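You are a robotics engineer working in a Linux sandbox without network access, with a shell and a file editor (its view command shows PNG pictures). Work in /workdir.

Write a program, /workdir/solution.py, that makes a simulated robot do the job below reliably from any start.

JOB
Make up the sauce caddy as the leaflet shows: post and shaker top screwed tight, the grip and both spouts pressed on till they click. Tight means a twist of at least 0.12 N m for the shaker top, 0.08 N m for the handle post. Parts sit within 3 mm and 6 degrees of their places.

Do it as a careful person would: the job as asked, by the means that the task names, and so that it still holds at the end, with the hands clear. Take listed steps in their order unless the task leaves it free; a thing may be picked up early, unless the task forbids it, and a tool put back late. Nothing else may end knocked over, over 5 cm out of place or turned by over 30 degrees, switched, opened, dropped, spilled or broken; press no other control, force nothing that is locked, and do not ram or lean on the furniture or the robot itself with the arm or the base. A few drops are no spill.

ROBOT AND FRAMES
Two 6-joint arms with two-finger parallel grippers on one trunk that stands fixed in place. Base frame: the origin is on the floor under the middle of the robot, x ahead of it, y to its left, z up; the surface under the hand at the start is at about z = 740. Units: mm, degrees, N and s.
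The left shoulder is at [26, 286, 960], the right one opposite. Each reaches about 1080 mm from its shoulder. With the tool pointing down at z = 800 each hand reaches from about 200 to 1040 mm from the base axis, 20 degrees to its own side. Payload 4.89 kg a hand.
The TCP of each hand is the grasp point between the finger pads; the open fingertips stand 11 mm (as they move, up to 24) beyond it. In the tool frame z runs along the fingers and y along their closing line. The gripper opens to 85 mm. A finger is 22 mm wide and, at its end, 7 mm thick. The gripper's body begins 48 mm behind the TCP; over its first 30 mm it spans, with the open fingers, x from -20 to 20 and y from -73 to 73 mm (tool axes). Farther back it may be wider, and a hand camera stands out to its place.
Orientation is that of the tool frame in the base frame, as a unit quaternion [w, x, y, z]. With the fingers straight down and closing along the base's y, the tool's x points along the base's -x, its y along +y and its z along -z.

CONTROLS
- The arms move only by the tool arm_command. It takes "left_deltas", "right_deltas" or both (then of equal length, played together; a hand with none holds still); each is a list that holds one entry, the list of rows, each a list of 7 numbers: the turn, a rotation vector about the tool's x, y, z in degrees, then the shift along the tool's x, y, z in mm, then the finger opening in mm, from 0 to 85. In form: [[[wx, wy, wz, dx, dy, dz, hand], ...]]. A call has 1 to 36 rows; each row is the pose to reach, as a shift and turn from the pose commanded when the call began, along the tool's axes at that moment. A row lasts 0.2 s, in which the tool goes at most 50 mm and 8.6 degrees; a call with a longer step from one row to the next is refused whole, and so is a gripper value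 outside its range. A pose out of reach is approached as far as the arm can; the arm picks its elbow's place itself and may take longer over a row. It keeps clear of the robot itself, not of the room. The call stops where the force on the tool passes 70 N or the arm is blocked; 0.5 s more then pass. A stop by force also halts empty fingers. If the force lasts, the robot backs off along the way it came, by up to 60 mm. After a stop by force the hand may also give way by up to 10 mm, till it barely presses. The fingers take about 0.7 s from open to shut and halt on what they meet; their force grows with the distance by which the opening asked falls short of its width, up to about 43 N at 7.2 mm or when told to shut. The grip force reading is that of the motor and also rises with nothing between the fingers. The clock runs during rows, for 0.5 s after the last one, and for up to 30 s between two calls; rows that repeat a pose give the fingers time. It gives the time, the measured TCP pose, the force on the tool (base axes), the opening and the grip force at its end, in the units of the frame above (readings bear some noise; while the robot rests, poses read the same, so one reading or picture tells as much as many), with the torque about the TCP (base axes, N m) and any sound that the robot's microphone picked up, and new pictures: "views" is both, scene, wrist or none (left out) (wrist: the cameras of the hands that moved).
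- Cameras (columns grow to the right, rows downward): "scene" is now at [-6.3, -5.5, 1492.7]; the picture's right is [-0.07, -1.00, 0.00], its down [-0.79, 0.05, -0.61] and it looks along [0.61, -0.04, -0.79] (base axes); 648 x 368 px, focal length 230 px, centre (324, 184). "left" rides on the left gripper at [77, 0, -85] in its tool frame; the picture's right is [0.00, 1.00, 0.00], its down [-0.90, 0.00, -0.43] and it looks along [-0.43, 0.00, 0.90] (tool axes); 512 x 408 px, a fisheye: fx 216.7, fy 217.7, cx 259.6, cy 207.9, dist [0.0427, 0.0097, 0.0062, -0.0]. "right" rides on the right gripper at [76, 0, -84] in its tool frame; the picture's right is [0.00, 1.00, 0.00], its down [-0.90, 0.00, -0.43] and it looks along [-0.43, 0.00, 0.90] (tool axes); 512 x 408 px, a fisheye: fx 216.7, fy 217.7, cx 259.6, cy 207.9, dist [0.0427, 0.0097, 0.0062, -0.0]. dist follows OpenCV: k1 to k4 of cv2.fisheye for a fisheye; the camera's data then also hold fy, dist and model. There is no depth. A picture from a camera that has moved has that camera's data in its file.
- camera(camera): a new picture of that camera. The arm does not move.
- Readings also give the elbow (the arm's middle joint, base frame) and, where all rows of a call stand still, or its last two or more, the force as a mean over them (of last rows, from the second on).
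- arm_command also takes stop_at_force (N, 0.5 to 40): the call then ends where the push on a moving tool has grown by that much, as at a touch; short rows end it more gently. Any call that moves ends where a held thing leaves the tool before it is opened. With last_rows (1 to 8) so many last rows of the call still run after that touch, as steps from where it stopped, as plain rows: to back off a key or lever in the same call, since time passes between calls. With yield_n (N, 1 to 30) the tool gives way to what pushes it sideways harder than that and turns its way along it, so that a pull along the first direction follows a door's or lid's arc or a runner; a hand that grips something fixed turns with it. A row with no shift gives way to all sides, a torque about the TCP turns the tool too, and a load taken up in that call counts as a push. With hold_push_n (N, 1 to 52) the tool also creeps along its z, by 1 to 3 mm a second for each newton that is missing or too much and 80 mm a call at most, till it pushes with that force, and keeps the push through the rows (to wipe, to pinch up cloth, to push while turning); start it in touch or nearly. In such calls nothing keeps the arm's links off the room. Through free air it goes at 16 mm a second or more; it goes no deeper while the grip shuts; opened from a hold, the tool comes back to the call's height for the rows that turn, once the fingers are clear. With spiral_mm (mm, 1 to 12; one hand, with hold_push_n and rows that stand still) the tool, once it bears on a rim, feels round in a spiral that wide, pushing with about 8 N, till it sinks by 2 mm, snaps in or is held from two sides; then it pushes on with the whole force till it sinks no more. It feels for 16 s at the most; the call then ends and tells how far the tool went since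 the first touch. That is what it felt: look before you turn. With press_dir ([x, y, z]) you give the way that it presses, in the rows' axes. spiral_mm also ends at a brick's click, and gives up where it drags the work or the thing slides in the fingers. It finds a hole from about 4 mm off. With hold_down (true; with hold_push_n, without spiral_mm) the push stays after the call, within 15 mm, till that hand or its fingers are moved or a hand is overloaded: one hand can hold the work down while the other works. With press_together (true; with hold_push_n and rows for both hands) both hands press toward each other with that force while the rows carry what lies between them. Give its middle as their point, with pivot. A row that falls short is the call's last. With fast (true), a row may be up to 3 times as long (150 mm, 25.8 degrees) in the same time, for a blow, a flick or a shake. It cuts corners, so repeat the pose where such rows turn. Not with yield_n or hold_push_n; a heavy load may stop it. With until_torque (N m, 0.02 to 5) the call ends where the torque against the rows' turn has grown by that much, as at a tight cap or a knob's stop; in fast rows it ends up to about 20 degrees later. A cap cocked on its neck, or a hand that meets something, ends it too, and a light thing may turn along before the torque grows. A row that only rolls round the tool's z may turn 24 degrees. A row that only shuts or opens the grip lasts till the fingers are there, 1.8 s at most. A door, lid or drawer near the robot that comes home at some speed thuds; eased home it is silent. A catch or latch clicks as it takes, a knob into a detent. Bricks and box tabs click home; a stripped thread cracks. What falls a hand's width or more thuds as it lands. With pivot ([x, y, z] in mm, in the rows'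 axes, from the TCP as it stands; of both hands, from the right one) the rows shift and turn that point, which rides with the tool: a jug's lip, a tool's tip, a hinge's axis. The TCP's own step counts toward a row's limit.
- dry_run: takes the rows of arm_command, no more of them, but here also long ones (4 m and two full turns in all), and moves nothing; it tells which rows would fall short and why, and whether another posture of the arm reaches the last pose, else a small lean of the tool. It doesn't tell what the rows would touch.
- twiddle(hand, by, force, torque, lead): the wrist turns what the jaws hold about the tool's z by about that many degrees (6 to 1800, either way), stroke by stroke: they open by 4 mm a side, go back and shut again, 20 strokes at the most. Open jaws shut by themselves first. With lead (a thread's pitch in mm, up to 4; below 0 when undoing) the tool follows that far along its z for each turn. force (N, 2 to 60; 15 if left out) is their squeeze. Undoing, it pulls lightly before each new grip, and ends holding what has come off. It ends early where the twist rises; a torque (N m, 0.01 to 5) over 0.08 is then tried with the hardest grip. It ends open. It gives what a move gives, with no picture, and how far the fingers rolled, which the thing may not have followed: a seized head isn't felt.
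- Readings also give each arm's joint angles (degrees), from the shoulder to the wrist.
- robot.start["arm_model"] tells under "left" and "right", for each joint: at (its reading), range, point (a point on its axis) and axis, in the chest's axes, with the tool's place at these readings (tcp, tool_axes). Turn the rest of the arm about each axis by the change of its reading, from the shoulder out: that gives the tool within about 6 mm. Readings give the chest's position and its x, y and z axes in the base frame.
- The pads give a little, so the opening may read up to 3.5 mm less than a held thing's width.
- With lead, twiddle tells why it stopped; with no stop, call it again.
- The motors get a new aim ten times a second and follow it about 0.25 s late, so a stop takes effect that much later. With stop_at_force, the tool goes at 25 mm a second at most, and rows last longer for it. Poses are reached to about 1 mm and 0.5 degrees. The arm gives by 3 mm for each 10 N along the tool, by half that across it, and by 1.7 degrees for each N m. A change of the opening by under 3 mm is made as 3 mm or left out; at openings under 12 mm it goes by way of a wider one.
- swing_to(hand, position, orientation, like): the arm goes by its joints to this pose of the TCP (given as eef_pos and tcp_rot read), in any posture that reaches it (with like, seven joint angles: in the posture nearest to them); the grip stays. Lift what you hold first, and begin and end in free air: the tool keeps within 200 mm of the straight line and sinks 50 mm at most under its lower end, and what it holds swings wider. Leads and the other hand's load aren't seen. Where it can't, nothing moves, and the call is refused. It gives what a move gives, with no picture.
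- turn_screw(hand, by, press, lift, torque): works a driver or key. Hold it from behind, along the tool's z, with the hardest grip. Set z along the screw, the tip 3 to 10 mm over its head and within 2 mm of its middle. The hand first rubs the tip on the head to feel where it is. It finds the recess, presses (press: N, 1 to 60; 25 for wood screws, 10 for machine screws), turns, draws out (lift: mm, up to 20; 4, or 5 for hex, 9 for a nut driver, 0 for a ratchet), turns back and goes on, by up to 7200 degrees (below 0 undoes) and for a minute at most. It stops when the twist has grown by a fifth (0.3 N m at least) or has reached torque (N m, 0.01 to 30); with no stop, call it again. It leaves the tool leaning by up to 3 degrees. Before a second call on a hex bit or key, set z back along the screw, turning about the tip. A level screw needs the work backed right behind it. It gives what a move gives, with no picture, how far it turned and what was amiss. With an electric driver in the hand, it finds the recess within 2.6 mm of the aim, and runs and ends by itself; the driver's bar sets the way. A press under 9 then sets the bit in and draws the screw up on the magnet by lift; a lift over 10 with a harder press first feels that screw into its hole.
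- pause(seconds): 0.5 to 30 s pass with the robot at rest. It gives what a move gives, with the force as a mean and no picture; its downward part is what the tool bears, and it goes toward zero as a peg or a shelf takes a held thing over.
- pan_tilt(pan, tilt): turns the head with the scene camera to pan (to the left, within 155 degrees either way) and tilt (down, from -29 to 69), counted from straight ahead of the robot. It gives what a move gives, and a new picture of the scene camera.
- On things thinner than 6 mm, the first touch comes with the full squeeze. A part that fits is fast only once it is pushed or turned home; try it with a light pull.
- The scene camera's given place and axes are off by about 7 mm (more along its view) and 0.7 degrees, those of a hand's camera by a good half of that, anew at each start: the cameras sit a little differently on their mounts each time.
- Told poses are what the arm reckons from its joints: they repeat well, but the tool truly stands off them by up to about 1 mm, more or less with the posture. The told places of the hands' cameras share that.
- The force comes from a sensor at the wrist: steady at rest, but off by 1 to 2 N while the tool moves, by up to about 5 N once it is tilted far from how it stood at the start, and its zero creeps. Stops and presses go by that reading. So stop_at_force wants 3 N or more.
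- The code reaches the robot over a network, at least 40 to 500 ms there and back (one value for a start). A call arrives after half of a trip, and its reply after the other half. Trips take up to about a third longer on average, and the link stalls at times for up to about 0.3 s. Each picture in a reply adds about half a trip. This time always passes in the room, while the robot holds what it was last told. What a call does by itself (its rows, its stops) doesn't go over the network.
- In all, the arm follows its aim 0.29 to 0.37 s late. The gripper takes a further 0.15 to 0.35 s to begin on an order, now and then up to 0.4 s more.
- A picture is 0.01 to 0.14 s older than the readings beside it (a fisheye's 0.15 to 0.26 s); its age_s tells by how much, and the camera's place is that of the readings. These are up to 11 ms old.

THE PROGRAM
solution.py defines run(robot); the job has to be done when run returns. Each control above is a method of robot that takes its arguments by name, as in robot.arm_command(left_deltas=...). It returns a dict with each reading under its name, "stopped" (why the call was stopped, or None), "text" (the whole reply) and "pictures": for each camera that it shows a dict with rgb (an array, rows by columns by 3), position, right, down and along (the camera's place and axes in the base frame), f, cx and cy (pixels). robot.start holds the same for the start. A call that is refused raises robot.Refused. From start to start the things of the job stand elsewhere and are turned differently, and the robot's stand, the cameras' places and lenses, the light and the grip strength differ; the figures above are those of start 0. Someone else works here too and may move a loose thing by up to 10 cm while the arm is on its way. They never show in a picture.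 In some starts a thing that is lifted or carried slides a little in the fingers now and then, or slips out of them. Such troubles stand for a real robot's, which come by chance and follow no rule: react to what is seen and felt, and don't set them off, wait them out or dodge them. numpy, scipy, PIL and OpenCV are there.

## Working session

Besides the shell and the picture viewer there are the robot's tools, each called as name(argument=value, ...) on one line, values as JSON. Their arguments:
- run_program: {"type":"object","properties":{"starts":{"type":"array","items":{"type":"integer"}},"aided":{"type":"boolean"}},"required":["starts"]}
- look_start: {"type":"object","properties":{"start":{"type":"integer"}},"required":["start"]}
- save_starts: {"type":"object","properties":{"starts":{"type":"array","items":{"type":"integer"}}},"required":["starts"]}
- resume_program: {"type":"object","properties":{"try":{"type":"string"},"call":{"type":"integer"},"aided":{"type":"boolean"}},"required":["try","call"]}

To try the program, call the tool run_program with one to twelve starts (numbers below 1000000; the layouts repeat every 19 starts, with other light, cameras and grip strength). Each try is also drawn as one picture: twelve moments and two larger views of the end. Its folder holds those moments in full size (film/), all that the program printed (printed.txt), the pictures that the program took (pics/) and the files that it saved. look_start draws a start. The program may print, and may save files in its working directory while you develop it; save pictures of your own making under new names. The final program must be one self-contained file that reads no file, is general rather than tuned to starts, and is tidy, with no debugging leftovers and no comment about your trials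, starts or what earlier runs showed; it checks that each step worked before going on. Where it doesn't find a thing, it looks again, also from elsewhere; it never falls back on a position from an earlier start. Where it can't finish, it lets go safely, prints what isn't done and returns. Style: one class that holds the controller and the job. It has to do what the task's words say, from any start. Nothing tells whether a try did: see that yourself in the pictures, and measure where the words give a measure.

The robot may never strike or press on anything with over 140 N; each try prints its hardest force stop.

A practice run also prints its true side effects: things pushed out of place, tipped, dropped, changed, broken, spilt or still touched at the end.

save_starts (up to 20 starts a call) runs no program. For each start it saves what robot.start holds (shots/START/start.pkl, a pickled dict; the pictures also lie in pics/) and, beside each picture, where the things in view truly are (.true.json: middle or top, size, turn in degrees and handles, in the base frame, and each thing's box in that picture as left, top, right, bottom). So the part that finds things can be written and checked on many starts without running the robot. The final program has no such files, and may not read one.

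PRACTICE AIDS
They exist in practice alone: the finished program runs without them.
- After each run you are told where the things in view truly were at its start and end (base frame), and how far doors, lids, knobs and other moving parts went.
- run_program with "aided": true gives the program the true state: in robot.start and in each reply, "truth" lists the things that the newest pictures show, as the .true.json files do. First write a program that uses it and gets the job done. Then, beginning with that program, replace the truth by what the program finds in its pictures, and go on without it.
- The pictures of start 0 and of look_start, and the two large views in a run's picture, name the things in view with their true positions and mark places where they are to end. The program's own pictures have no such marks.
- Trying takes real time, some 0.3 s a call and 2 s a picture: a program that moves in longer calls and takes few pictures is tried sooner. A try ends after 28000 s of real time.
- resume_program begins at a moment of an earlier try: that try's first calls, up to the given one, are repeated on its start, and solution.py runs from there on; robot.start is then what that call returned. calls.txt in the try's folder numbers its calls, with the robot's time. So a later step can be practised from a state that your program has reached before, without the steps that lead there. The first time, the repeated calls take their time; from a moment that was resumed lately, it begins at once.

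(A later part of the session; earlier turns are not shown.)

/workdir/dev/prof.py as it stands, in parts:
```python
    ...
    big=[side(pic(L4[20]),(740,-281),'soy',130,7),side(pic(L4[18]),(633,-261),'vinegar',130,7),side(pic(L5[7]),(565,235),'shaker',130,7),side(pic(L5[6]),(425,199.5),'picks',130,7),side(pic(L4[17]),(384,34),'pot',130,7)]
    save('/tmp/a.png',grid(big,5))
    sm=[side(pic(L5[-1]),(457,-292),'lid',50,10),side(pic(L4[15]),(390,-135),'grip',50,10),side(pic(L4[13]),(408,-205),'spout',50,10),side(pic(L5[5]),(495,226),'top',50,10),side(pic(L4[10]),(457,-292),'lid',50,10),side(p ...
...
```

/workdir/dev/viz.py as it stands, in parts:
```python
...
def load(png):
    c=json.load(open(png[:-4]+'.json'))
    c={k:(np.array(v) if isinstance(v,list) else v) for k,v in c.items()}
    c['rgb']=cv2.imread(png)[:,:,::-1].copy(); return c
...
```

```bash
cd /workdir; cat runs/006_start0/printed.txt | grep -v '^left\|^chest\|^head' | cut -c1-700
```

```text
 5.1 [ 470. -160.  900.] err [-0.4 -0.2  0. ] [-0.11  0.    0.  ] [0.0, -0.6, 0.8] [0.1, 0.0, -0.01] None
  pause 6.7 err [-0.5 -0.3 -0.1] [0. 0. 0.] [-0.1, -0.4, 0.7] [0.08, -0.01, -0.02]
  pause 10.2 err [-0.6 -0.3 -0.1] [0. 0. 0.] [-0.2, -0.6, 0.6] [0.1, -0.03, -0.01]
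 11.3 [ 470. -160.  850.] err [-0.2 -0.1 -0.7] [0. 0. 0.] [0.2, 0.1, 0.7] [0.02, 0.03, -0.01] None
  pause 12.8 err [-0.2 -0.1 -0.5] [0. 0. 0.] [0.2, 0.0, 0.9] [0.02, 0.03, -0.01]
 14.3 [ 470. -160.  830.] err [0.3 0.1 0. ] [0. 0. 0.] [-0.2, -0.3, 0.0] [0.06, -0.02, 0.0] None
  pause 15.8 err [ 0.2  0.1 -0.2] [0. 0. 0.] [0.0, -0.4, 0.1] [0.07, 0.01, 0.01]
x+ 16.7 [ 470.4 -160.   830. ] err [-0.2  0.1 -0.3] [0. 0. 0.] [0.0, -0.3, 0.3] [0.05, 0.0, 0.01] None
x+ 17.5 [ 470.8 -160.   830. ] err [-0.1  0.1 -0.4] [0. 0. 0.] [-0.3, -0.7, 0.5] [0.09, -0.04, 0.0] None
x+ 18.4 [ 471.2 -160.   830. ] err [-0.5  0.1 -0.3] [0. 0. 0.] [-0.3, -0.6, 0.5] [0.1, -0.03, -0.01] None
x+ 19.2 [ 471.6 -160.   830. ] err [-0.9  0.1 -0.3] [0. 0. 0.] [-0.2, -0.6, 0.5] [0.09, -0.03, 0.0] None
x+ 20.1 [ 472. -160.  830.] err [ 0.1  0.  -0.5] [0. 0. 0.] [-0.2, -0.2, 0.4] [0.03, -0.03, 0.01] None
x+ 20.9 [ 472.4 -160.   830. ] err [-0.3  0.1 -0.4] [0. 0. 0.] [0.0, -0.2, 0.4] [0.02, 0.0, 0.01] None
x- 21.8 [ 472. -160.  830.] err [ 0.1  0.1 -0.4] [0. 0. 0.] [0.0, -0.2, 0.3] [0.03, -0.01, 0.01] None
x- 22.6 [ 471.6 -160.   830. ] err [ 0.5  0.1 -0.4] [0. 0. 0.] [0.0, -0.4, 0.4] [0.05, -0.01, 0.01] None
x- 23.5 [ 471.2 -160.   830. ] err [-0.3  0.  -0.2] [0. 0. 0.] [0.4, 0.1, 0.6] [-0.02, 0.06, 0.02] None
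x- 24.4 [ 470.8 -160.   830. ] err [ 0.1 -0.1 -0.2] [0. 0. 0.] [0.4, 0.0, 0.7] [0.0, 0.06, 0.02] None
x- 25.2 [ 470.4 -160.   830. ] err [-0.4  0.1 -0.3] [0. 0. 0.] [0.4, -0.1, 0.5] [0.01, 0.05, 0.0] None
x- 26.1 [ 470. -160.  830.] err [ 0.   0.1 -0.3] [0. 0. 0.] [0.2, 0.1, 0.5] [-0.01, 0.05, 0.0] None
y+ 26.9 [ 470.  -159.6  830. ] err [-0.1 -0.3 -0.3] [0. 0. 0.] [0.3, 0.2, 0.5] [-0.03, 0.05, 0.0] None
y+ 27.8 [ 470.  -159.2  830. ] err [-0.1 -0.7 -0.3] [0. 0. 0.] [0.3, 0.2, 0.5] [-0.02, 0.05, 0.0] None
y+ 28.6 [ 470.  -158.8  830. ] err [ 0.   0.1 -0.3] [0. 0. 0.] [0.0, 0.1, 0.6] [0.01, 0.0, 0.0] None
y+ 29.5 [ 470.  -158.4  830. ] err [ 0.  -0.4 -0.3] [0. 0. 0.] [0.1, 0.1, 0.4] [0.0, 0.0, 0.01] None
y+ 30.4 [ 470. -158.  830.] err [ 0.   0.1 -0.4] [0. 0. 0.] [-0.1, -0.1, 0.2] [0.01, -0.01, 0.0] None
y+ 31.2 [ 470.  -157.6  830. ] err [ 0.  -0.3 -0.4] [0. 0. 0.] [0.0, -0.1, 0.1] [0.01, 0.01, -0.01] None
y- 32.1 [ 470. -158.  830.] err [ 0.   0.1 -0.4] [0. 0. 0.] [0.2, 0.2, 0.2] [-0.03, 0.04, 0.0] None
y- 32.9 [ 470.  -158.4  830. ] err [ 0.  -0.4 -0.1] [0. 0. 0.] [-0.2, 0.0, 0.2] [0.0, -0.03, -0.02] None
y- 33.8 [ 470.  -158.8  830. ] err [-0.1  0.1 -0.1] [0. 0. 0.] [-0.1, 0.0, 0.3] [0.02, -0.02, -0.02] None
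y- 34.6 [ 470.  -159.2  830. ] err [-0.1  0.5 -0.2] [0. 0. 0.] [-0.1, 0.1, 0.1] [0.0, -0.01, -0.01] None
y- 35.5 [ 470.  -159.6  830. ] err [ 0.2 -0.4 -0.2] [0. 0. 0.] [-0.1, 0.1, 0.7] [0.0, -0.02, -0.02] None
y- 36.3 [ 470. -160.  830.] err [ 0.2  0.1 -0.2] [0. 0. 0.] [-0.3, -0.1, 0.5] [0.02, -0.05, -0.01] None
z- 37.2 [ 470. -160.  825.] err [ 0.  -0.1 -0.3] [0.   0.11 0.  ] [0.1, -0.2, 0.6] [0.05, 0.03, 0.0] None
z- 38.0 [ 470. -160.  820.] err [ 0.1  0.2 -0.1] [0. 0. 0.] [0.3, 0.0, 0.4] [0.02, 0.03, 0.02] None
z- 38.9 [ 470. -160.  815.] err [ 0.1  0.2 -0.6] [0. 0. 0.] [-0.2, 0.1, 0.9] [0.01, -0.03, 0.01] None
z- 39.8 [ 470. -160.  810.] err [ 0.   0.2 -0.2] [0. 0. 0.] [-0.1, 0.2, 0.5] [-0.01, 0.0, 0.02] None
z+ 40.6 [ 470. -160.  815.] err [-0.3  0.3 -0.3] [0. 0. 0.] [0.2, 0.4, -0.3] [-0.05, 0.02, 0.0] None
z+ 41.5 [ 470. -160.  820.] err [-0.3  0.2 -0.2] [0. 0. 0.] [-0.6, 0.1, 0.2] [0.01, -0.09, -0.01] None
z+ 42.3 [ 470. -160.  825.] err [-0.4  0.3 -0.1] [0. 0. 0.] [0.2, 0.2, 0.6] [-0.01, 0.04, -0.01] None
z+ 43.2 [ 470. -160.  830.] err [-0.4  0.1  0.6] [0. 0. 0.] [-0.4, 0.4, 0.3] [-0.05, -0.05, 0.0] None
yaw 45.2 [ 470. -160.  830.] err [-0.4  0.2  0.3] [ 0.11  0.04 -0.08] [0.3, -0.1, 0.2] [0.01, 0.05, 0.0] None
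yaw 47.1 [ 470. -160.  830.] err [-0.2 -0.5  0.4] [ 0.08  0.08 -0.16] [-0.2, 0.2, 0.2] [-0.02, -0.04, 0.0] None
yaw 48.9 [ 470. -160.  830.] err [-0.2 -0.4  0.5] [ 0.15 -0.06 -0.23] [-0.3, 0.4, 0.5] [-0.06, -0.03, 0.0] None
yaw 51.0 [ 470. -160.  830.] err [-0.1 -0.3  0. ] [ 0.   -0.11 -0.23] [0.0, 0.4, 0.7] [-0.06, 0.01, 0.01] None
 t 52.4 right [469.9, -160.3, 830.0] F [-0.3, 0.6, 0.5] T [-0.08, -0.05, 0.01] w 29.6 ff 0.0 q [16.3, 15.2, 0.0, 124.3, 139.7, 90.0, 16.5] stop None {"right joints allow a turn about the tool's z of": [150.0, -190.0]}
 53.5 [ 470. -160.  780.] err [-0.1  0.   0. ] [ 0.   -0.11 -0.11] [-0.5, 0.3, 0.2] [-0.04, -0.07, 0.01] None
 56.1 [ 470. -160.  750.] err [ 0.1 -0.2 13.6] [ 0.   -0.11 -0.11] [0.0, 0.1, 2.0] [0.0, 0.02, 0.03] stopped in row 10 (right hand): the force on the tool changed by as much as was asked; the commanded pose now lies on the row's line, as far along as the tool got
time_s: 56.1
right_eef_pos: [470.1, -160.2, 763.6]
right_tcp_rot: [0.001, 0.001, 1.0, 0.0]
right_contact_force: [0.0, 0.1, 2.0]
right_ft_torque: [0.0, 0.02, 0.03]
right_gripper_width: 29.6
right_finger_force: 0.0
right_joint angles: [16.4, 24.3, 0.0, 126.5, 150.9, 90.0, 16.5]
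right_elbow: [226.1, -363.9, 1346.9]
right joints allow a turn about the tool's z of: [150.0, -190.0]
stopped in row 10 (right hand): the force on the tool changed by as much as was asked; the commanded pose now lies on the row's line, as far along as the tool got
  pause 57.7 err [ 0.2 -0.2 13.6] [ 0.   -0.11 -0.11] [0.1, 0.3, 1.4] [-0.02, 0.01, 0.02]
  pause 59.2 err [ 0.1 -0.2 13.6] [ 0.   -0.11 -0.11] [-0.2, 0.2, 1.3] [-0.01, -0.03, 0.03]
 t 60.3 right [470.1, -160.2, 763.6] F [-0.2, 0.2, 1.3] T [-0.01, -0.03, 0.02] w 29.6 ff 0.1 q [16.4, 24.3, 0.0, 126.5, 150.9, 90.0, 16.5] stop None {"right joints allow a turn about the tool's z of": [150.0, -190.0]}
 t 61.4 right [470.1, -160.1, 773.3] F [-0.8, 0.0, -0.2] T [0.03, -0.13, -0.02] w 29.6 ff 0.1 q [16.4, 22.9, 0.0, 126.3, 149.3, 90.0, 16.5] stop None {"right joints allow a turn about the tool's z of": [150.0, -190.0]}
 t 62.9 right [470.2, -159.8, 763.4] F [0.1, -0.1, 0.9] T [0.06, 0.01, 0.01] w 29.6 ff 0.1 q [16.4, 24.3, 0.0, 126.4, 150.8, 90.0, 16.5] stop stopped in row 5 (right hand): the force on the tool changed by as much as was asked; the commanded pose now lies on the row's line, as far along as the tool got {"right joints allow a turn about the tool's z of": [150.0, -190.0], 'stopped in row 5 (right hand)': "the force on the tool changed by as much as was asked; the commanded pose now lies on the row's line, as far along as the tool got"}
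 t 63.9 right [470.2, -159.7, 773.0] F [-0.3, 0.4, 0.3] T [-0.05, -0.02, -0.01] w 29.6 ff 0.1 q [16.4, 22.9, 0.0, 126.3, 149.3, 90.0, 16.5] stop None {"right joints allow a turn about the tool's z of": [150.0, -190.0]}
 t 68.9 right [469.6, -159.9, 763.6] F [-0.3, -0.3, 0.3] T [0.06, -0.04, 0.0] w 29.6 ff 0.1 q [16.4, 24.2, 0.0, 126.5, 150.9, 90.0, 16.6] stop stopped in row 22 (right hand): the force on the tool changed by as much as was asked; the commanded pose now lies on the row's line, as far along as the tool got {"right joints allow a turn about the tool's z of": [150.0, -190.0], 'stopped in row 22 (right hand)': "the force on the tool changed by as much as was asked; the commanded pose now lies on the row's line, as far along as the tool got"}
 t 72.6 right [469.6, -159.7, 763.5] F [-4.8, -1.1, 18.9] T [0.0, 0.13, -0.01] w 30.0 ff 1.7 q [16.4, 24.3, 0.0, 126.4, 150.8, 90.0, 16.6] stop None {"right joints allow a turn about the tool's z of": [150.0, -190.0]}
time_s: 72.6
right_eef_pos: [469.6, -159.7, 763.5]
right_tcp_rot: [0.001, 0.001, 1.0, 0.0]
right_contact_force: [-4.8, -1.1, 18.9]
right_mean force: [-4.62, -0.8, 19.0]
right_ft_torque: [0.0, 0.13, -0.01]
right_gripper_width: 30.0
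right_finger_force: 1.7
right_joint angles: [16.4, 24.3, 0.0, 126.4, 150.8, 90.0, 16.6]
right_elbow: [225.9, -364.0, 1346.8]
right joints allow a turn about the tool's z of: [150.0, -190.0]
  pause 74.1 err [-0.4  0.3 13.5] [ 0.   -0.11 -0.11] [-5.0, -1.1, 19.0] [0.0, 0.1, 0.0]
 t 75.2 right [469.7, -160.4, 765.6] F [-0.1, -0.1, 0.0] T [0.03, -0.03, 0.01] w 29.6 ff 0.0 q [16.3, 23.9, 0.0, 126.6, 150.6, 90.0, 16.5] stop None {"right joints allow a turn about the tool's z of": [150.0, -190.0]}
 t 76.2 right [469.3, -160.8, 845.7] F [-0.6, -0.7, -0.2] T [0.1, -0.08, -0.02] w 29.6 ff 0.1 q [16.3, 13.2, 0.0, 123.7, 137.1, 90.0, 16.5] stop None {"right joints allow a turn about the tool's z of": [150.0, -190.0]}
{'stopped': None, 'text': 'right hand would fall short: row 2, 3 (row 2: joint 3 at its end (1 is at the shoulder); short by 152.0 mm and 0.0 degrees; another posture of the arm reaches the last pose)', 'right hand would fall short': 'row 2, 3 (row 2: joint 3 at its end (1 is at the shoulder); short by 152.0 mm and 0.0 degrees; another posture of the arm reaches the last pose)', 'pictures': {}} 0.12434887886047363
{'stopped': None, 'text': 'every row is in reach', 'every row is in reach': '', 'pictures': {}}
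```

```bash
cd /workdir; cat > dev/core0.py <<'EOF'
import cv2, pickle, time
import numpy as np
from scipy.spatial.transform import Rotation
np.set_printoptions(suppress=True,precision=2,linewidth=200)

TABLE = 740.0
DECK = TABLE + 30.0
HANDS = ("left", "right")
SEATS = {"soy": (-68, 30), "vinegar": (68, 30), "pot": (-68, -30), "shaker": (0, -30), "picks": (68, -30), "post": (0, 30)}
SPOUT = [(14, 0), (14, 15), (4.5, 19), (2.3, 33)]
SHAPES = {
    "soy": [(21, 0), (23, 2), (23, 48), (19.5, 72), (12.5, 98), (8.3, 98), (8.3, 108)],
    "vinegar": [(19, 0), (21, 2), (21, 83), (17.5, 96), (12, 108), (8.3, 108), (8.3, 118)],
    "pot": [(22, 0), (24, 2), (24, 52)],
    "shaker": [(16.5, 0), (18, 2), (18, 61), (16, 63), (13.2, 63), (13.2, 73)],
    "picks": [(14, 0), (15.5, 2), (15.5, 64), (12, 72)],
    "lid": [(18, 0), (18, 6), (24, 6), (24, 9), (6.5, 15), (7.5, 25), (6, 28)],
    "grip": [(11, 0), (11, 13), (17, 16), (17, 23), (14, 26)],
    "red": SPOUT, "yellow": SPOUT,
    "top": [(17.5, 0), (17.5, 12), (12, 16.5), (3, 18)],
    "post": [(16, 0), (16, 16), (6, 16), (6, 136), (3.7, 136), (3.7, 146)],
}

def heading(yaw):
    a = np.radians(yaw)
    return np.stack([np.cos(a), np.sin(a), np.zeros_like(a)], -1)

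def tool_axes(pose):
    pose = np.asarray(pose, float)
    ahead, side = heading(pose[..., 3]), heading(pose[..., 3] + 90)
    lean = np.radians(pose[..., 4])[..., None]
    along = ahead * np.sin(lean) - np.array([0, 0, 1.0]) * np.cos(lean)
    return np.stack([np.cross(side, along), side, along], -1)

def tip_reach(opening):
    return np.sqrt(57.5 ** 2 - (opening / 2 - 5.7) ** 2) - 33.2

def box_points(x, y, z, pitch=7.0):
    axes = [np.linspace(a, b, int(np.ceil(abs(b - a) / pitch)) + 1) for a, b in (x, y, z)]
    grid = np.stack(np.meshgrid(*axes, indexing="ij"), -1)
    shell = np.ones(grid.shape[:3], bool)
    shell[1:-1, 1:-1, 1:-1] = False
    return grid[shell]

def hand_points(opening):
    h, e = opening / 2, tip_reach(opening)
    knuckle = 62 + opening * 0.13
    finger = [box_points((-11, 11), (h, h + 7.5), (e - 6, e), 8), box_points((-11, 11), (h, h + 13), (e - 38, e - 6), 11),
              box_points((-16, 16), (h, h + 31), (e - 52, e - 41), 11)]
    for t in np.linspace(0, 1, 5):
        y, z = (1 - t) * (h + 31) + t * knuckle, (1 - t) * (e - 50) + t * (-62 - opening * 0.3)
        finger.append(box_points((-19, 19), (10, y), (z, z), 12))
    finger = np.vstack(finger)
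    ring = heading(np.arange(0, 360, 15.0))
    body = [ring * 39 + [0, 0, z] for z in (-100, -130, -160, -200, -250, -295)]
    extras = [box_points((-55, -28), (-16, 16), (-123, -82), 11), box_points((60, 98), (-18, 18), (-118, -80), 13)]
    return np.vstack([finger, finger * [1, -1, 1], *body, *extras])

def solid_points(name):
    ring = heading(np.arange(0, 360, 30.0))
    r, z = np.array(SHAPES[name], float).T
    zs = np.unique(np.r_[z, np.arange(0, z[-1], 12)])
    return np.vstack([ring * max(np.interp([k - .01, k + .01], z + np.arange(len(z)) * 1e-6, r)) + [0, 0, k] for k in zs])

class Job:
    def __init__(self, robot):
        self.robot = robot; self.now = robot.start; self.log = []
        self.opening = {h: 85.0 if robot.start[h + '_gripper_width'] > 83 else robot.start[h + '_gripper_width'] for h in HANDS}
        self.base = {'left': np.array([60, 420, 960.]), 'right': np.array([60, -420, 960.])}
        self.parts = {}; self.truth = {}; self.load = {}
        self.note(robot.start)
    def note(self, rep):
        if 'left_eef_pos' in rep: self.now = rep
        for x in rep.get('truth') or []: self.truth[x['name']] = x
        if rep.get('pictures'): self.log.append(dict(rep))
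        return rep
    def save(self): pickle.dump(self.log, open('log.pkl', 'wb'))
    def show(self, h, tag=''):
        l = self.now
        print(tag, 't', l['time_s'], h, self.pose(h), 'F', l[h+'_contact_force'], 'T', l[h+'_ft_torque'], 'w', l[h+'_gripper_width'], 'ff', l[h+'_finger_force'], {k: v for k, v in l.items() if not k.startswith(('left_', 'right_', 'chest', 'head','left joints','right joints','stopped')) and k not in ('text', 'pictures', 'truth', 'time_s', 'arm_model')}, (l['stopped'] or '')[:110])
    def frame(self, hand):
        w, x, y, z = self.now[hand + "_tcp_rot"]
        return np.array(self.now[hand + "_eef_pos"], float), Rotation.from_quat([x, y, z, w]).as_matrix()
    def pose(self, hand):
        p, axes = self.frame(hand)
        yaw = np.degrees(np.arctan2(-axes[0, 1], axes[1, 1]))
        q = self.now[hand + "_joint angles"]
        rough = q[6] - q[0] if hand == "left" else q[0] - q[6]
        yaw += 360 * np.round((rough - yaw) / 360)
        return np.r_[p, yaw, np.degrees(np.arctan2(axes[:, 2] @ heading(yaw), -axes[2, 2]))]
    def arm(self, hand, poses):
        poses = np.atleast_2d(poses); axes = tool_axes(poses)
        wrist = poses[:, :3] - 242 * axes[:, :, 2]
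        d = wrist - self.base[hand]; s = -1 if hand == 'left' else 1
        bearing = np.degrees(np.arctan2(d[:, 1], d[:, 0]) - s * np.arcsin(np.minimum(134 / np.hypot(d[:, 0], d[:, 1]), 1)))
        ahead, side = heading(bearing), heading(bearing + 90)
        link = np.cross(axes[:, :, 2], side); sine = np.linalg.norm(link, axis=1); link /= sine[:, None] + 1e-9
        middle = wrist - 100 * link
        span = np.hypot(np.sum((middle - self.base[hand]) * ahead, 1), middle[:, 2] - self.base[hand][2])
        elbow = np.degrees(np.arccos(np.clip((span ** 2 - 425 ** 2 - 392 ** 2) / (2 * 425 * 392), -1, 1)))
        roll = np.degrees(np.arctan2(np.sum(link * axes[:, :, 1], 1), -np.sum(link * axes[:, :, 0], 1))) * -1
        roll += 360 * np.round((poses[:, 3] - bearing - roll) / 360)
        margin = np.min([elbow - 15, 152 - elbow, np.degrees(np.arcsin(np.minimum(sine, 1))) - 20, 170 - abs(roll)], 0)
        outer = middle - s * 127 * side
        balls = np.stack([middle + s * 15 * side, middle - 20 * link, (middle + wrist) / 2, (middle + outer) / 2, outer, outer - s * 20 * side], 1)
        return margin, balls
    def seat(self, name):
        x, y, yaw = self.caddy; u, v = SEATS[name]
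        return np.array([x, y, DECK]) + u * heading(yaw) + v * heading(yaw + 90)
    def columns(self, skip):
        out = []
        for n, (o, a) in self.parts.items():
            if n in skip: continue
            r, z = np.array(SHAPES[n], float).T
            if a[2] > .9:
                for k in range(1, len(r)):
                    if z[k] > z[k - 1]: out.append([o[0], o[1], max(r[k], r[k - 1]), o[2] + z[k]])
            else:
                for t in np.arange(3, z[-1], 8):
                    c = o + a * t; rr = np.interp(t, z + np.arange(len(z)) * 1e-6, r); out.append([c[0], c[1], rr + 1, c[2] + rr])
        s = self.seat('post'); out.append([s[0], s[1], 3, DECK + 12])
        return np.array(out)
    def room_gap(self, P, skip):
        x, y, z = P[..., 0], P[..., 1], P[..., 2]
        gap = self.wall - x
        lx, ly, lyaw = self.leaflet; n = heading(lyaw)
        u = (x - lx) * n[0] + (y - ly) * n[1]; v = abs(-(x - lx) * n[1] + (y - ly) * n[0])
        gap = np.minimum(gap, np.maximum(np.maximum(-u * .966 + (z - TABLE) * .259, v - 210), z - TABLE - 290))
        if 'caddy' not in skip:
            cx, cy, cyaw = self.caddy; n = heading(cyaw)
            u = abs((x - cx) * n[0] + (y - cy) * n[1]); v = abs(-(x - cx) * n[1] + (y - cy) * n[0])
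            gap = np.minimum(gap, np.maximum(np.maximum(u - 105, v - 64), z - DECK))
        lo, hi = P.reshape(-1, 3).min(0), P.reshape(-1, 3).max(0)
        for cx, cy, r, top in self.columns(skip):
            if top < lo[2] - 30 or not (lo[0] - r - 30 < cx < hi[0] + r + 30 and lo[1] - r - 30 < cy < hi[1] + r + 30): continue
            gap = np.minimum(gap, np.maximum(np.hypot(x - cx, y - cy) - r, z - top))
        return gap
    def clearance(self, hand, poses, opening, skip=(), load=None):
        poses = np.atleast_2d(poses); pts = hand_points(opening)
        if load is not None: pts = np.vstack([pts, load])
        P = (np.einsum('mij,nj->mni', tool_axes(poses), pts) + poses[:, None, :3]).astype(np.float32)
        margin, balls = self.arm(hand, poses)
        body = pts[:, 2] < -30
        gap = np.minimum(self.room_gap(P, skip).min(1), P[:, body, 2].min(1) - TABLE)
        gap = np.minimum(gap, np.minimum(self.room_gap(balls, skip), balls[..., 2] - TABLE).min(1) - 48)
        return np.where(margin > 0, np.minimum(gap, 30), margin - 100)
    def chain(self, poses, step=45, turn=8.0):
        out = [np.asarray(poses[0], float)]
        for b in poses[1:]:
            a = out[-1]; d = np.asarray(b, float) - a
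            n = max(1, int(np.ceil(max(np.linalg.norm(d[:3]) / step, np.hypot(d[3], d[4]) / turn))))
            out += [a + d * k / n for k in range(1, n + 1)]
        return np.array(out[1:])
    def send(self, hand, rows, **kw):
        return self.note(self.robot.arm_command(**{hand + '_deltas': [[[float(v) for v in r] for r in rows]]}, **kw))
    def rows(self, hand, poses):
        p, axes = self.frame(hand)
        turn = Rotation.from_matrix(axes.T @ tool_axes(poses)).as_rotvec(degrees=True)
        return np.c_[turn, (poses[:, :3] - p) @ axes, np.full(len(poses), self.opening[hand])]
    def move(self, hand, *poses, step=45, turn=8.0, opening=None, **kw):
        if opening is not None: self.opening[hand] = opening
        path = self.chain([self.pose(hand), *poses], step, turn)
        while len(path):
            n = 21 if np.ptp(path[:36, 3]) + np.ptp(path[:36, 4]) > 160 else 36
            part, path = path[:n], path[n:]
            rep = self.send(hand, self.rows(hand, part), **(kw if not len(path) else {k: v for k, v in kw.items() if k != 'views'}))
            if rep['stopped']: break
        return rep
    def fingers(self, hand, opening, **kw):
        self.opening[hand] = opening
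        return self.send(hand, [[0, 0, 0, 0, 0, 0, opening]], **kw)
    def route(self, hand, a, b, opening, skip=(), load=None):
        best = None
        for height in np.arange(max(a[2], b[2]), 1120, 20):
            for back in (0, 70, 140):
                a1, b1 = a.copy(), b.copy(); a1[2] = b1[2] = height
                pts = [a1, b1]
                if back:
                    a2, b2 = a1.copy(), b1.copy(); lim = max(a[0], b[0]) - back
                    a2[0] = min(a[0], lim); b2[0] = min(b[0], lim); pts = [a1, a2, b2, b1]
                c = self.clearance(hand, np.vstack([a1, self.chain(pts, 15, 8)]), opening, skip, load).min()
                if c >= 18: return pts + [b]
                if best is None or c > best[0] + 1: best = (c, pts + [b])
        print('route tight', best[0])
        return best[1]
    def travel(self, hand, pose, skip=(), **kw):
        op = kw.get('opening', self.opening[hand])
        return self.move(hand, *self.route(hand, self.pose(hand), np.asarray(pose, float), max(op, self.load.get(hand, (0, 0))[1]), skip, self.load.get(hand, (None,))[0]), **kw)
    def from_truth(self):
        N = {'soy bottle': 'soy', 'vinegar bottle': 'vinegar', 'chilli pot': 'pot', 'pepper shaker': 'shaker', 'toothpick holder': 'picks', 'chilli pot lid': 'lid', 'handle post': 'post', 'handle grip': 'grip', 'red spout': 'red', 'yellow spout': 'yellow', 'shaker top': 'top'}
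        for k, n in N.items():
            t = self.truth.get(k)
            if not t: continue
            a = heading(t['yaw']) * np.sin(np.radians(t['tilt'])) + [0, 0, np.cos(np.radians(t['tilt']))]
            self.parts[n] = (np.array(t['centre']) - a * SHAPES[n][-1][1] / 2, a)
        t = self.truth['wooden caddy']; self.caddy = np.array([*t['centre'][:2], t['yaw']])
        t = self.truth['caddy leaflet']; self.leaflet = np.array([*(np.array(t['centre']) - 73 * heading(t['yaw'] + 90))[:2], t['yaw'] + 90]); self.wall = t['centre'][0] + 78
    def hold_pose(self, point, yaw, lean, width):
        yaw, lean = np.broadcast_arrays(np.asarray(yaw, float), np.asarray(lean, float))
        pose = np.concatenate([np.zeros(yaw.shape + (3,)), yaw[..., None], lean[..., None]], -1)
        pose[..., :3] = point - tool_axes(pose)[..., 2] * tip_reach(width)
        return pose
    def plan_stand(self):
        o, a = self.parts['post']; az = np.degrees(np.arctan2(a[1], a[0])); el = np.degrees(np.arcsin(a[2]))
        yaws = np.arange(-150, 151, 15.); out = []
        for hand in HANDS:
            for way, leans in ((1, (-40, -30, -20, -10, 0)), (-1, (20, 10, 0))):
                for yaw in az + (0 if way > 0 else 180) + np.array([-360, 0, 360]):
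                    if abs(yaw) > 230: continue
                    for lean in leans:
                        for s in (60, 85, 110):
                            c = o + a * s
                            low = c.copy(); low[2] = TABLE + 1.5 + 11 * abs(np.sin(np.radians(lean)))
                            pick = self.hold_pose(low, yaw, lean, 12)
                            g = self.clearance(hand, pick, 34, ('post',))[0]
                            if g < 3: continue
                            R = tool_axes(pick); foot = R.T @ (o - pick[:3])
                            up = lean + way * (90 - el)
                            for well in ('pot', 'soy', 'vinegar'):
                                st = np.c_[np.zeros((len(yaws), 3)), yaws, np.full(len(yaws), up)]
                                st[:, :3] = self.seat(well) - [0, 0, 20] - tool_axes(st) @ foot
                                g2 = self.clearance(hand, st, 34, ('post',)); m = self.arm(hand, st)[0]
                                sc = np.minimum(g, 15) + np.minimum(g2, 20) + np.minimum(m, 20) / 4 - abs(lean + way * 20) / 10 - abs(yaws - yaw) / 100 - abs(s - 85) / 25
                                k = np.argmax(sc); out.append((sc[k], hand, pick, st[k], foot, g, g2[k], well, s))
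        out.sort(key=lambda t: -t[0])
        return out
EOF
cat > dev/t_plan.py <<'EOF'
import sys,json; sys.path.insert(0,'dev')
from core0 import *
class R: pass
for s in range(19):
    r=R(); r.start=pickle.load(open(f'shots/{s}/start.pkl','rb')); r.start['truth']=[x for c in ['scene','left','right'] for x in json.load(open(f'shots/{s}/pics/000_{c}.true.json'))['things']]
    j=Job(r)
    if 'caddy leaflet' not in j.truth: j.truth['caddy leaflet']={'centre':[{9:820,15:880}[s],60,883],'yaw':-90}
    j.from_truth(); t=time.time()
    o=j.plan_stand(); b=o[0]
    print(s,len(o),round(b[0],1),b[1],b[2],b[3],round(b[5],1),round(b[6],1),b[7:],round(time.time()-t,1))
EOF
python3 dev/t_plan.py
```

```text
0 48 38.9 left [ 559.71 -224.27  768.1   -82.     20.  ] [505.43  36.75 866.51 -75.   -75.  ] 21.4 30.0 ('pot', 110) 0.4
1 132 38.9 right [ 423.71 -317.73  768.1    82.     20.  ] [561.82 -30.57 866.51  90.   -75.  ] 21.4 30.0 ('pot', 110) 1.3
2 69 36.7 right [ 701.44 -360.67  768.04  123.    -30.  ] [716.49 -68.48 820.72   0.    65.  ] 25.2 19.9 ('vinegar', 60) 0.7
3 36 25.6 left [ 625.64 -202.    768.1     0.     20.  ] [671.3   53.06 816.89  75.   -75.  ] 8.7 18.5 ('pot', 60) 0.5
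4 144 39.7 left [ 581.08 -130.35  768.1   -67.     20.  ] [574.35 106.18 841.7  -75.   -75.  ] 14.7 30.0 ('pot', 85) 1.1
5 138 38.5 right [ 555.74 -205.65  768.1    -1.     20.  ] [ 745.63 -134.34  841.7   -60.    -75.  ] 30.0 30.0 ('vinegar', 85) 1.2
6 72 37.8 right [ 731.88 -220.92  768.1   -22.    -20.  ] [572.03 -72.   866.51   0.    75.  ] 14.0 20.1 ('soy', 110) 0.7
7 84 39.1 left [ 405.76 -316.94  768.1    -3.     20.  ] [387.15 -93.41 841.7   30.   -75.  ] 30.0 28.7 ('vinegar', 85) 0.8
8 141 39.2 right [314.35  59.92 768.1  -23.    20.  ] [457.53 -17.02 841.7  -45.   -75.  ] 24.3 25.0 ('vinegar', 85) 1.3
9 144 38.5 right [ 483.37  -46.44  768.04 -137.    -30.  ] [677.35 -67.83 845.53 -90.    65.  ] 27.6 20.5 ('vinegar', 85) 1.2
10 132 39.0 right [ 493.84 -291.01  768.1    77.     20.  ] [480.6  -81.91 866.51  75.   -75.  ] 19.7 30.0 ('pot', 110) 1.1
11 144 38.3 left [ 523.19  -66.19  768.04 -131.    -30.  ] [742.23  55.86 845.44 -60.    65.  ] 30.0 29.2 ('soy', 85) 1.2
12 96 38.4 right [ 499.13 -271.22  768.04  -57.    -30.  ] [609.54   5.73 845.53   0.    65.  ] 30.0 22.5 ('pot', 85) 0.8
13 30 28.8 left [ 666.9  -149.27  767.34 -158.     10.  ] [ 588.92  -35.99  812.88 -105.    -85.  ] 10.8 19.4 ('vinegar', 60) 0.4
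14 24 23.2 right [ 756.26 -257.65  768.1     1.    -20.  ] [ 725.82 -177.51  841.7   105.     75.  ] 7.1 15.1 ('vinegar', 85) 0.3
15 144 39.8 right [ 582.98 -192.83  768.1    -9.     20.  ] [ 634.27 -104.01  841.7   -30.    -75.  ] 15.2 21.5 ('pot', 85) 1.2
16 33 28.4 right [ 686.32 -383.46  768.04   34.    -30.  ] [642.33 -15.47 820.99  30.    64.  ] 5.4 22.6 ('pot', 60) 0.4
17 129 39.8 left [ 499.16 -240.59  768.1   -60.    -20.  ] [559.04 -95.89 843.31 -45.    70.  ] 30.0 25.8 ('pot', 85) 0.9
18 36 33.3 right [ 835.42 -195.99  768.04  168.    -30.  ] [686.22  43.99 845.53  60.    65.  ] 10.4 20.5 ('pot', 85) 0.4
```

```bash
cd /workdir; cat > dev/e5.py <<'EOF'
def run(robot):
    j=Job(robot); j.from_truth(); j.caddy=np.array([530.05,-10.8,-89.7])
    PARK={'left':[400,500,1020,0,0],'right':[400,-500,1020,0,0]}
    j.move('left',[500,200,1050,0,0],PARK['left']); j.move('right',PARK['right'])
    _,h,pick,st,foot,*_=j.plan_stand()[0]
    up=np.array([0,0,1.,0,0])
    j.travel(h,pick+up*30,opening=34); j.show(h,'over')
    j.move(h,pick,step=5,stop_at_force=6,views='wrist'); j.show(h,'down')
    j.fingers(h,0); j.show(h,'shut')
    o,a=j.parts.pop('post'); p,R=j.frame(h)
    Q=Rotation.align_vectors([a],[[0,0,1]])[0].as_matrix()
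    j.load[h]=((solid_points('post')@Q.T+o-p)@R,12)
    j.move(h,pick+up*30,step=10,views='wrist'); j.show(h,'lift')
    j.travel(h,st+up*35,views='both'); j.show(h,'above well')
    j.move(h,st-up*8,step=4,stop_at_force=4,views='wrist'); j.show(h,'stood'); print(st)
    j.fingers(h,34,views='wrist'); j.show(h,'open'); j.load.pop(h)
    c=st[:3]+tool_axes(st)@foot; j.parts['post']=(c,np.array([0,0,1.]))
    back=j.pose(h); back[:3]-=tool_axes(back)[:,2]*45; j.move(h,back,step=15,views='wrist')
    print(j.truth['handle post'],c)
    g=j.hold_pose(c+[0,0,108],0,0,12)
    j.travel(h,g+up*70,views='wrist',opening=34)
    j.move(h,g,step=5,stop_at_force=5); j.show(h,'top')
    j.fingers(h,0,views='wrist'); j.show(h,'shut');print(j.truth['handle post'])
    j.fingers(h,30); j.move(h,g+[0,0,0,-90,0]); j.fingers(h,0,views='wrist'); j.show(h,'shut2');print(j.truth['handle post'])
    g=j.pose(h); j.move(h,g+up*45,step=15,views='wrist'); j.show(h,'lift')
    t=j.hold_pose(j.seat('post')+[0,0,108],-60,0,12)
    j.move(h,t+up*25); j.move(h,t+up*16,views='wrist'); j.show(h,'hover'); print(t)
    j.move(h,t,step=2,stop_at_force=4,views='wrist'); j.show(h,'touch');print(j.truth['handle post'])
    j.send(h,[[0,0,0,0,0,0,0]]*3,hold_push_n=8,spiral_mm=4,views='wrist'); j.show(h,'spiral');print(j.truth['handle post'])
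    j.save()
EOF
cat dev/core0.py dev/e5.py > solution.py
```

```text
(no output)
```

run_program(starts=[0], aided=true)

```text
start 0: the program ran to its end; ended at 58 s after 21 calls; force stops 0; side effects: none; picture: runs/007_start0/film.png
truly, at the start (base frame, mm): wooden caddy middle [530.0, -11.0, 761.0], turned -90.0 degrees; soy bottle middle [740.0, -281.0, 794.0], turned -55.0 degrees; vinegar bottle middle [633.0, -261.0, 799.0], turned 88.0 degrees; chilli pot middle [384.0, 34.0, 766.0], turned -115.0 degrees; pepper shaker middle [565.0, 235.0, 776.0], turned 20.0 degrees; toothpick holder middle [425.0, 200.0, 776.0], turned 49.0 degrees; chilli pot lid middle [457.0, -292.0, 754.0], turned -19.0 degrees; handle post middle [566.0, -269.0, 751.0], turned 98.0 degrees; handle grip middle [390.0, -135.0, 753.0], turned -117.0 degrees; red spout middle [408.0, -205.0, 756.0], turned 28.0 degrees; yellow spout middle [342.0, -40.0, 756.0], turned -79.0 degrees; shaker top middle [495.0, 226.0, 749.0], turned -170.0 degrees; caddy leaflet middle [712.0, 62.0, 883.0], turned -88.0 degrees; clay lid middle [545.0, -463.0, 754.0], turned -90.0 degrees; tea strainer middle [545.0, -550.0, 765.0], turned -90.0 degrees; clay cup middle [545.0, -636.0, 765.0], turned -90.0 degrees
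truly, at the end (base frame, mm): wooden caddy middle [530.0, -11.0, 761.0], turned -90.0 degrees; soy bottle middle [740.0, -281.0, 794.0], turned -55.0 degrees; vinegar bottle middle [633.0, -261.0, 799.0], turned 88.0 degrees; chilli pot middle [384.0, 34.0, 766.0], turned -115.0 degrees; pepper shaker middle [565.0, 235.0, 776.0], turned 20.0 degrees; toothpick holder middle [425.0, 200.0, 776.0], turned 49.0 degrees; chilli pot lid middle [457.0, -292.0, 754.0], turned -19.0 degrees; handle post middle [525.0, -4.0, 776.0], turned -167.0 degrees; handle grip middle [390.0, -135.0, 753.0], turned -117.0 degrees; red spout middle [408.0, -205.0, 756.0], turned 28.0 degrees; yellow spout middle [342.0, -40.0, 756.0], turned -79.0 degrees; shaker top middle [495.0, 226.0, 749.0], turned -170.0 degrees; caddy leaflet middle [712.0, 62.0, 883.0], turned -88.0 degrees; tea strainer middle [545.0, -550.0, 765.0], turned -90.0 degrees; tea tray middle [360.0, -605.0, 747.0], turned 0.0 degrees; clay lid middle [545.0, -463.0, 754.0], turned -90.0 degrees
.3   796.8   -81.66   19.85] F [0.1, -1.3, -0.2] T [0.15, -0.02, 0.02] w 34.0 ff 0.0 {} 
down t 12.2 left [ 559.3  -224.8   767.9   -82.19   20.24] F [0.1, -0.8, 0.3] T [0.1, -0.01, 0.01] w 34.0 ff 0.0 {} 
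shut t 13.7 left [ 559.3  -224.8   767.9   -82.18   20.33] F [-0.2, -0.7, 0.2] T [0.06, -0.02, 0.01] w 12.8 ff 42.3 {} 
lift t 15.2 left [ 560.1  -223.9   798.3   -82.11   19.91] F [-0.3, -0.9, -1.5] T [0.16, -0.06, 0.01] w 12.8 ff 42.5 {} 
above well t 19.1 left [505.1   36.1  902.   -75.08 -74.85] F [1.2, 0.1, 0.2] T [-0.12, 0.07, 0.3] w 12.8 ff 42.5 {} 
stood t 21.1 left [504.7   37.4  883.2  -75.15 -75.03] F [0.9, -0.2, 1.6] T [-0.07, 0.04, 0.25] w 12.8 ff 42.8 {} stopped in row 7 (left hand): the force on the tool changed by as much as was asked; the commanded pose now li
[505.12  36.79 866.51 -75.   -75.  ]
open t 22.4 left [504.7   37.4  883.2  -75.15 -75.03] F [1.1, 0.3, 1.4] T [-0.11, 0.07, 0.29] w 34.0 ff 0.1 {} 
{'name': 'handle post', 'centre': [525.0, -4.0, 776.0], 'size': [32.0, 32.0, 146.0], 'yaw': -167.0, 'tilt': 90, 'foot_top_z': [756.0, 797.0]} [499.69  57.04 750.  ]
top t 31.5 left [499.7   57.1  881.8   -0.23  -0.23] F [-0.3, -0.2, 0.5] T [0.01, -0.06, 0.01] w 34.0 ff 0.1 {} 
shut t 32.9 left [499.8   57.1  882.3    0.23  -0.23] F [-0.2, -0.2, 0.2] T [0.02, -0.04, 0.0] w 0.0 ff 34.8 {} 
{'name': 'handle post', 'centre': [525.0, -4.0, 776.0], 'size': [32.0, 32.0, 146.0], 'yaw': -167.0, 'tilt': 90, 'foot_top_z': [756.0, 797.0]}
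shut2 t 38.9 left [499.5   56.9  881.6  -90.4    0.24] F [0.2, 0.1, 0.2] T [-0.02, 0.01, 0.01] w 0.0 ff 34.3 {} 
{'name': 'handle post', 'centre': [525.0, -4.0, 776.0], 'size': [32.0, 32.0, 146.0], 'yaw': -167.0, 'tilt': 90, 'foot_top_z': [756.0, 797.0]}
lift t 40.2 left [499.9   57.   927.   -90.32   0.24] F [0.4, -0.1, -0.6] T [0.0, 0.06, -0.01] w 0.0 ff 34.0 {} 
hover t 42.5 left [560.1  -10.5  918.6  -59.75   0.13] F [0.2, 0.2, 0.5] T [-0.03, 0.01, 0.02] w 0.0 ff 34.8 {} 
[560.05 -10.64 902.3  -60.     0.  ]
touch t 45.0 left [560.   -11.3  901.9  -60.26   0.17] F [0.5, 0.0, 0.7] T [0.0, 0.07, 0.01] w 0.0 ff 34.1 {} 
{'name': 'handle post', 'centre': [525.0, -4.0, 776.0], 'size': [32.0, 32.0, 146.0], 'yaw': -167.0, 'tilt': 90, 'foot_top_z': [756.0, 797.0]}
spiral t 57.7 left [560.1  -11.7  822.6  -60.26   0.17] F [-0.1, -0.4, 0.2] T [0.04, -0.02, 0.0] w 0.0 ff 34.5 {} 
{'name': 'handle post', 'centre': [525.0, -4.0, 776.0], 'size': [32.0, 32.0, 146.0], 'yaw': -167.0, 'tilt': 90, 'foot_top_z': [756.0, 797.0]}
```

```bash
cd /workdir; d=$(ls -d runs/* | tail -1); cat $d/printed.txt | cut -c1-500; tail -3 $d/calls.txt; cat > dev/sheet.py <<'EOF'
import sys; sys.path.insert(0,'dev')
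from viz import *
d=sys.argv[1]; fs=[f for f in sorted(glob.glob(d+'/pics/*.png')) if not f.split('/')[-1].startswith('000')]
if len(sys.argv)>2: fs=eval('fs['+sys.argv[2]+']')
ims=[]
for f in fs:
    im=cv2.imread(f)
    if im.shape[0]!=408: im=cv2.resize(im[40:300,160:486],(512,408))
    cv2.putText(im,f.split('/')[-1][:-4],(3,18),0,.6,(0,255,255),1); ims.append(im)
cv2.imwrite('/tmp/a.png',grid(ims,4))
EOF
python3 dev/sheet.py $d
```

```text
over t 10.3 left [ 561.8  -223.3   796.8   -81.66   19.85] F [0.1, -1.3, -0.2] T [0.15, -0.02, 0.02] w 34.0 ff 0.0 {} 
down t 12.2 left [ 559.3  -224.8   767.9   -82.19   20.24] F [0.1, -0.8, 0.3] T [0.1, -0.01, 0.01] w 34.0 ff 0.0 {} 
shut t 13.7 left [ 559.3  -224.8   767.9   -82.18   20.33] F [-0.2, -0.7, 0.2] T [0.06, -0.02, 0.01] w 12.8 ff 42.3 {} 
lift t 15.2 left [ 560.1  -223.9   798.3   -82.11   19.91] F [-0.3, -0.9, -1.5] T [0.16, -0.06, 0.01] w 12.8 ff 42.5 {} 
above well t 19.1 left [505.1   36.1  902.   -75.08 -74.85] F [1.2, 0.1, 0.2] T [-0.12, 0.07, 0.3] w 12.8 ff 42.5 {} 
stood t 21.1 left [504.7   37.4  883.2  -75.15 -75.03] F [0.9, -0.2, 1.6] T [-0.07, 0.04, 0.25] w 12.8 ff 42.8 {} stopped in row 7 (left hand): the force on the tool changed by as much as was asked; the commanded pose now li
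[505.12  36.79 866.51 -75.   -75.  ]
open t 22.4 left [504.7   37.4  883.2  -75.15 -75.03] F [1.1, 0.3, 1.4] T [-0.11, 0.07, 0.29] w 34.0 ff 0.1 {} 
{'name': 'handle post', 'centre': [525.0, -4.0, 776.0], 'size': [32.0, 32.0, 146.0], 'yaw': -167.0, 'tilt': 90, 'foot_top_z': [756.0, 797.0]} [499.69  57.04 750.  ]
top t 31.5 left [499.7   57.1  881.8   -0.23  -0.23] F [-0.3, -0.2, 0.5] T [0.01, -0.06, 0.01] w 34.0 ff 0.1 {} 
shut t 32.9 left [499.8   57.1  882.3    0.23  -0.23] F [-0.2, -0.2, 0.2] T [0.02, -0.04, 0.0] w 0.0 ff 34.8 {} 
{'name': 'handle post', 'centre': [525.0, -4.0, 776.0], 'size': [32.0, 32.0, 146.0], 'yaw': -167.0, 'tilt': 90, 'foot_top_z': [756.0, 797.0]}
shut2 t 38.9 left [499.5   56.9  881.6  -90.4    0.24] F [0.2, 0.1, 0.2] T [-0.02, 0.01, 0.01] w 0.0 ff 34.3 {} 
{'name': 'handle post', 'centre': [525.0, -4.0, 776.0], 'size': [32.0, 32.0, 146.0], 'yaw': -167.0, 'tilt': 90, 'foot_top_z': [756.0, 797.0]}
lift t 40.2 left [499.9   57.   927.   -90.32   0.24] F [0.4, -0.1, -0.6] T [0.0, 0.06, -0.01] w 0.0 ff 34.0 {} 
hover t 42.5 left [560.1  -10.5  918.6  -59.75   0.13] F [0.2, 0.2, 0.5] T [-0.03, 0.01, 0.02] w 0.0 ff 34.8 {} 
[560.05 -10.64 902.3  -60.     0.  ]
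touch t 45.0 left [560.   -11.3  901.9  -60.26   0.17] F [0.5, 0.0, 0.7] T [0.0, 0.07, 0.01] w 0.0 ff 34.1 {} 
{'name': 'handle post', 'centre': [525.0, -4.0, 776.0], 'size': [32.0, 32.0, 146.0], 'yaw': -167.0, 'tilt': 90, 'foot_top_z': [756.0, 797.0]}
spiral t 57.7 left [560.1  -11.7  822.6  -60.26   0.17] F [-0.1, -0.4, 0.2] T [0.04, -0.02, 0.0] w 0.0 ff 34.5 {} 
{'name': 'handle post', 'centre': [525.0, -4.0, 776.0], 'size': [32.0, 32.0, 146.0], 'yaw': -167.0, 'tilt': 90, 'foot_top_z': [756.0, 797.0]}
19 42.5 s arm_command
20 45.0 s arm_command
21 57.7 s arm_command
```

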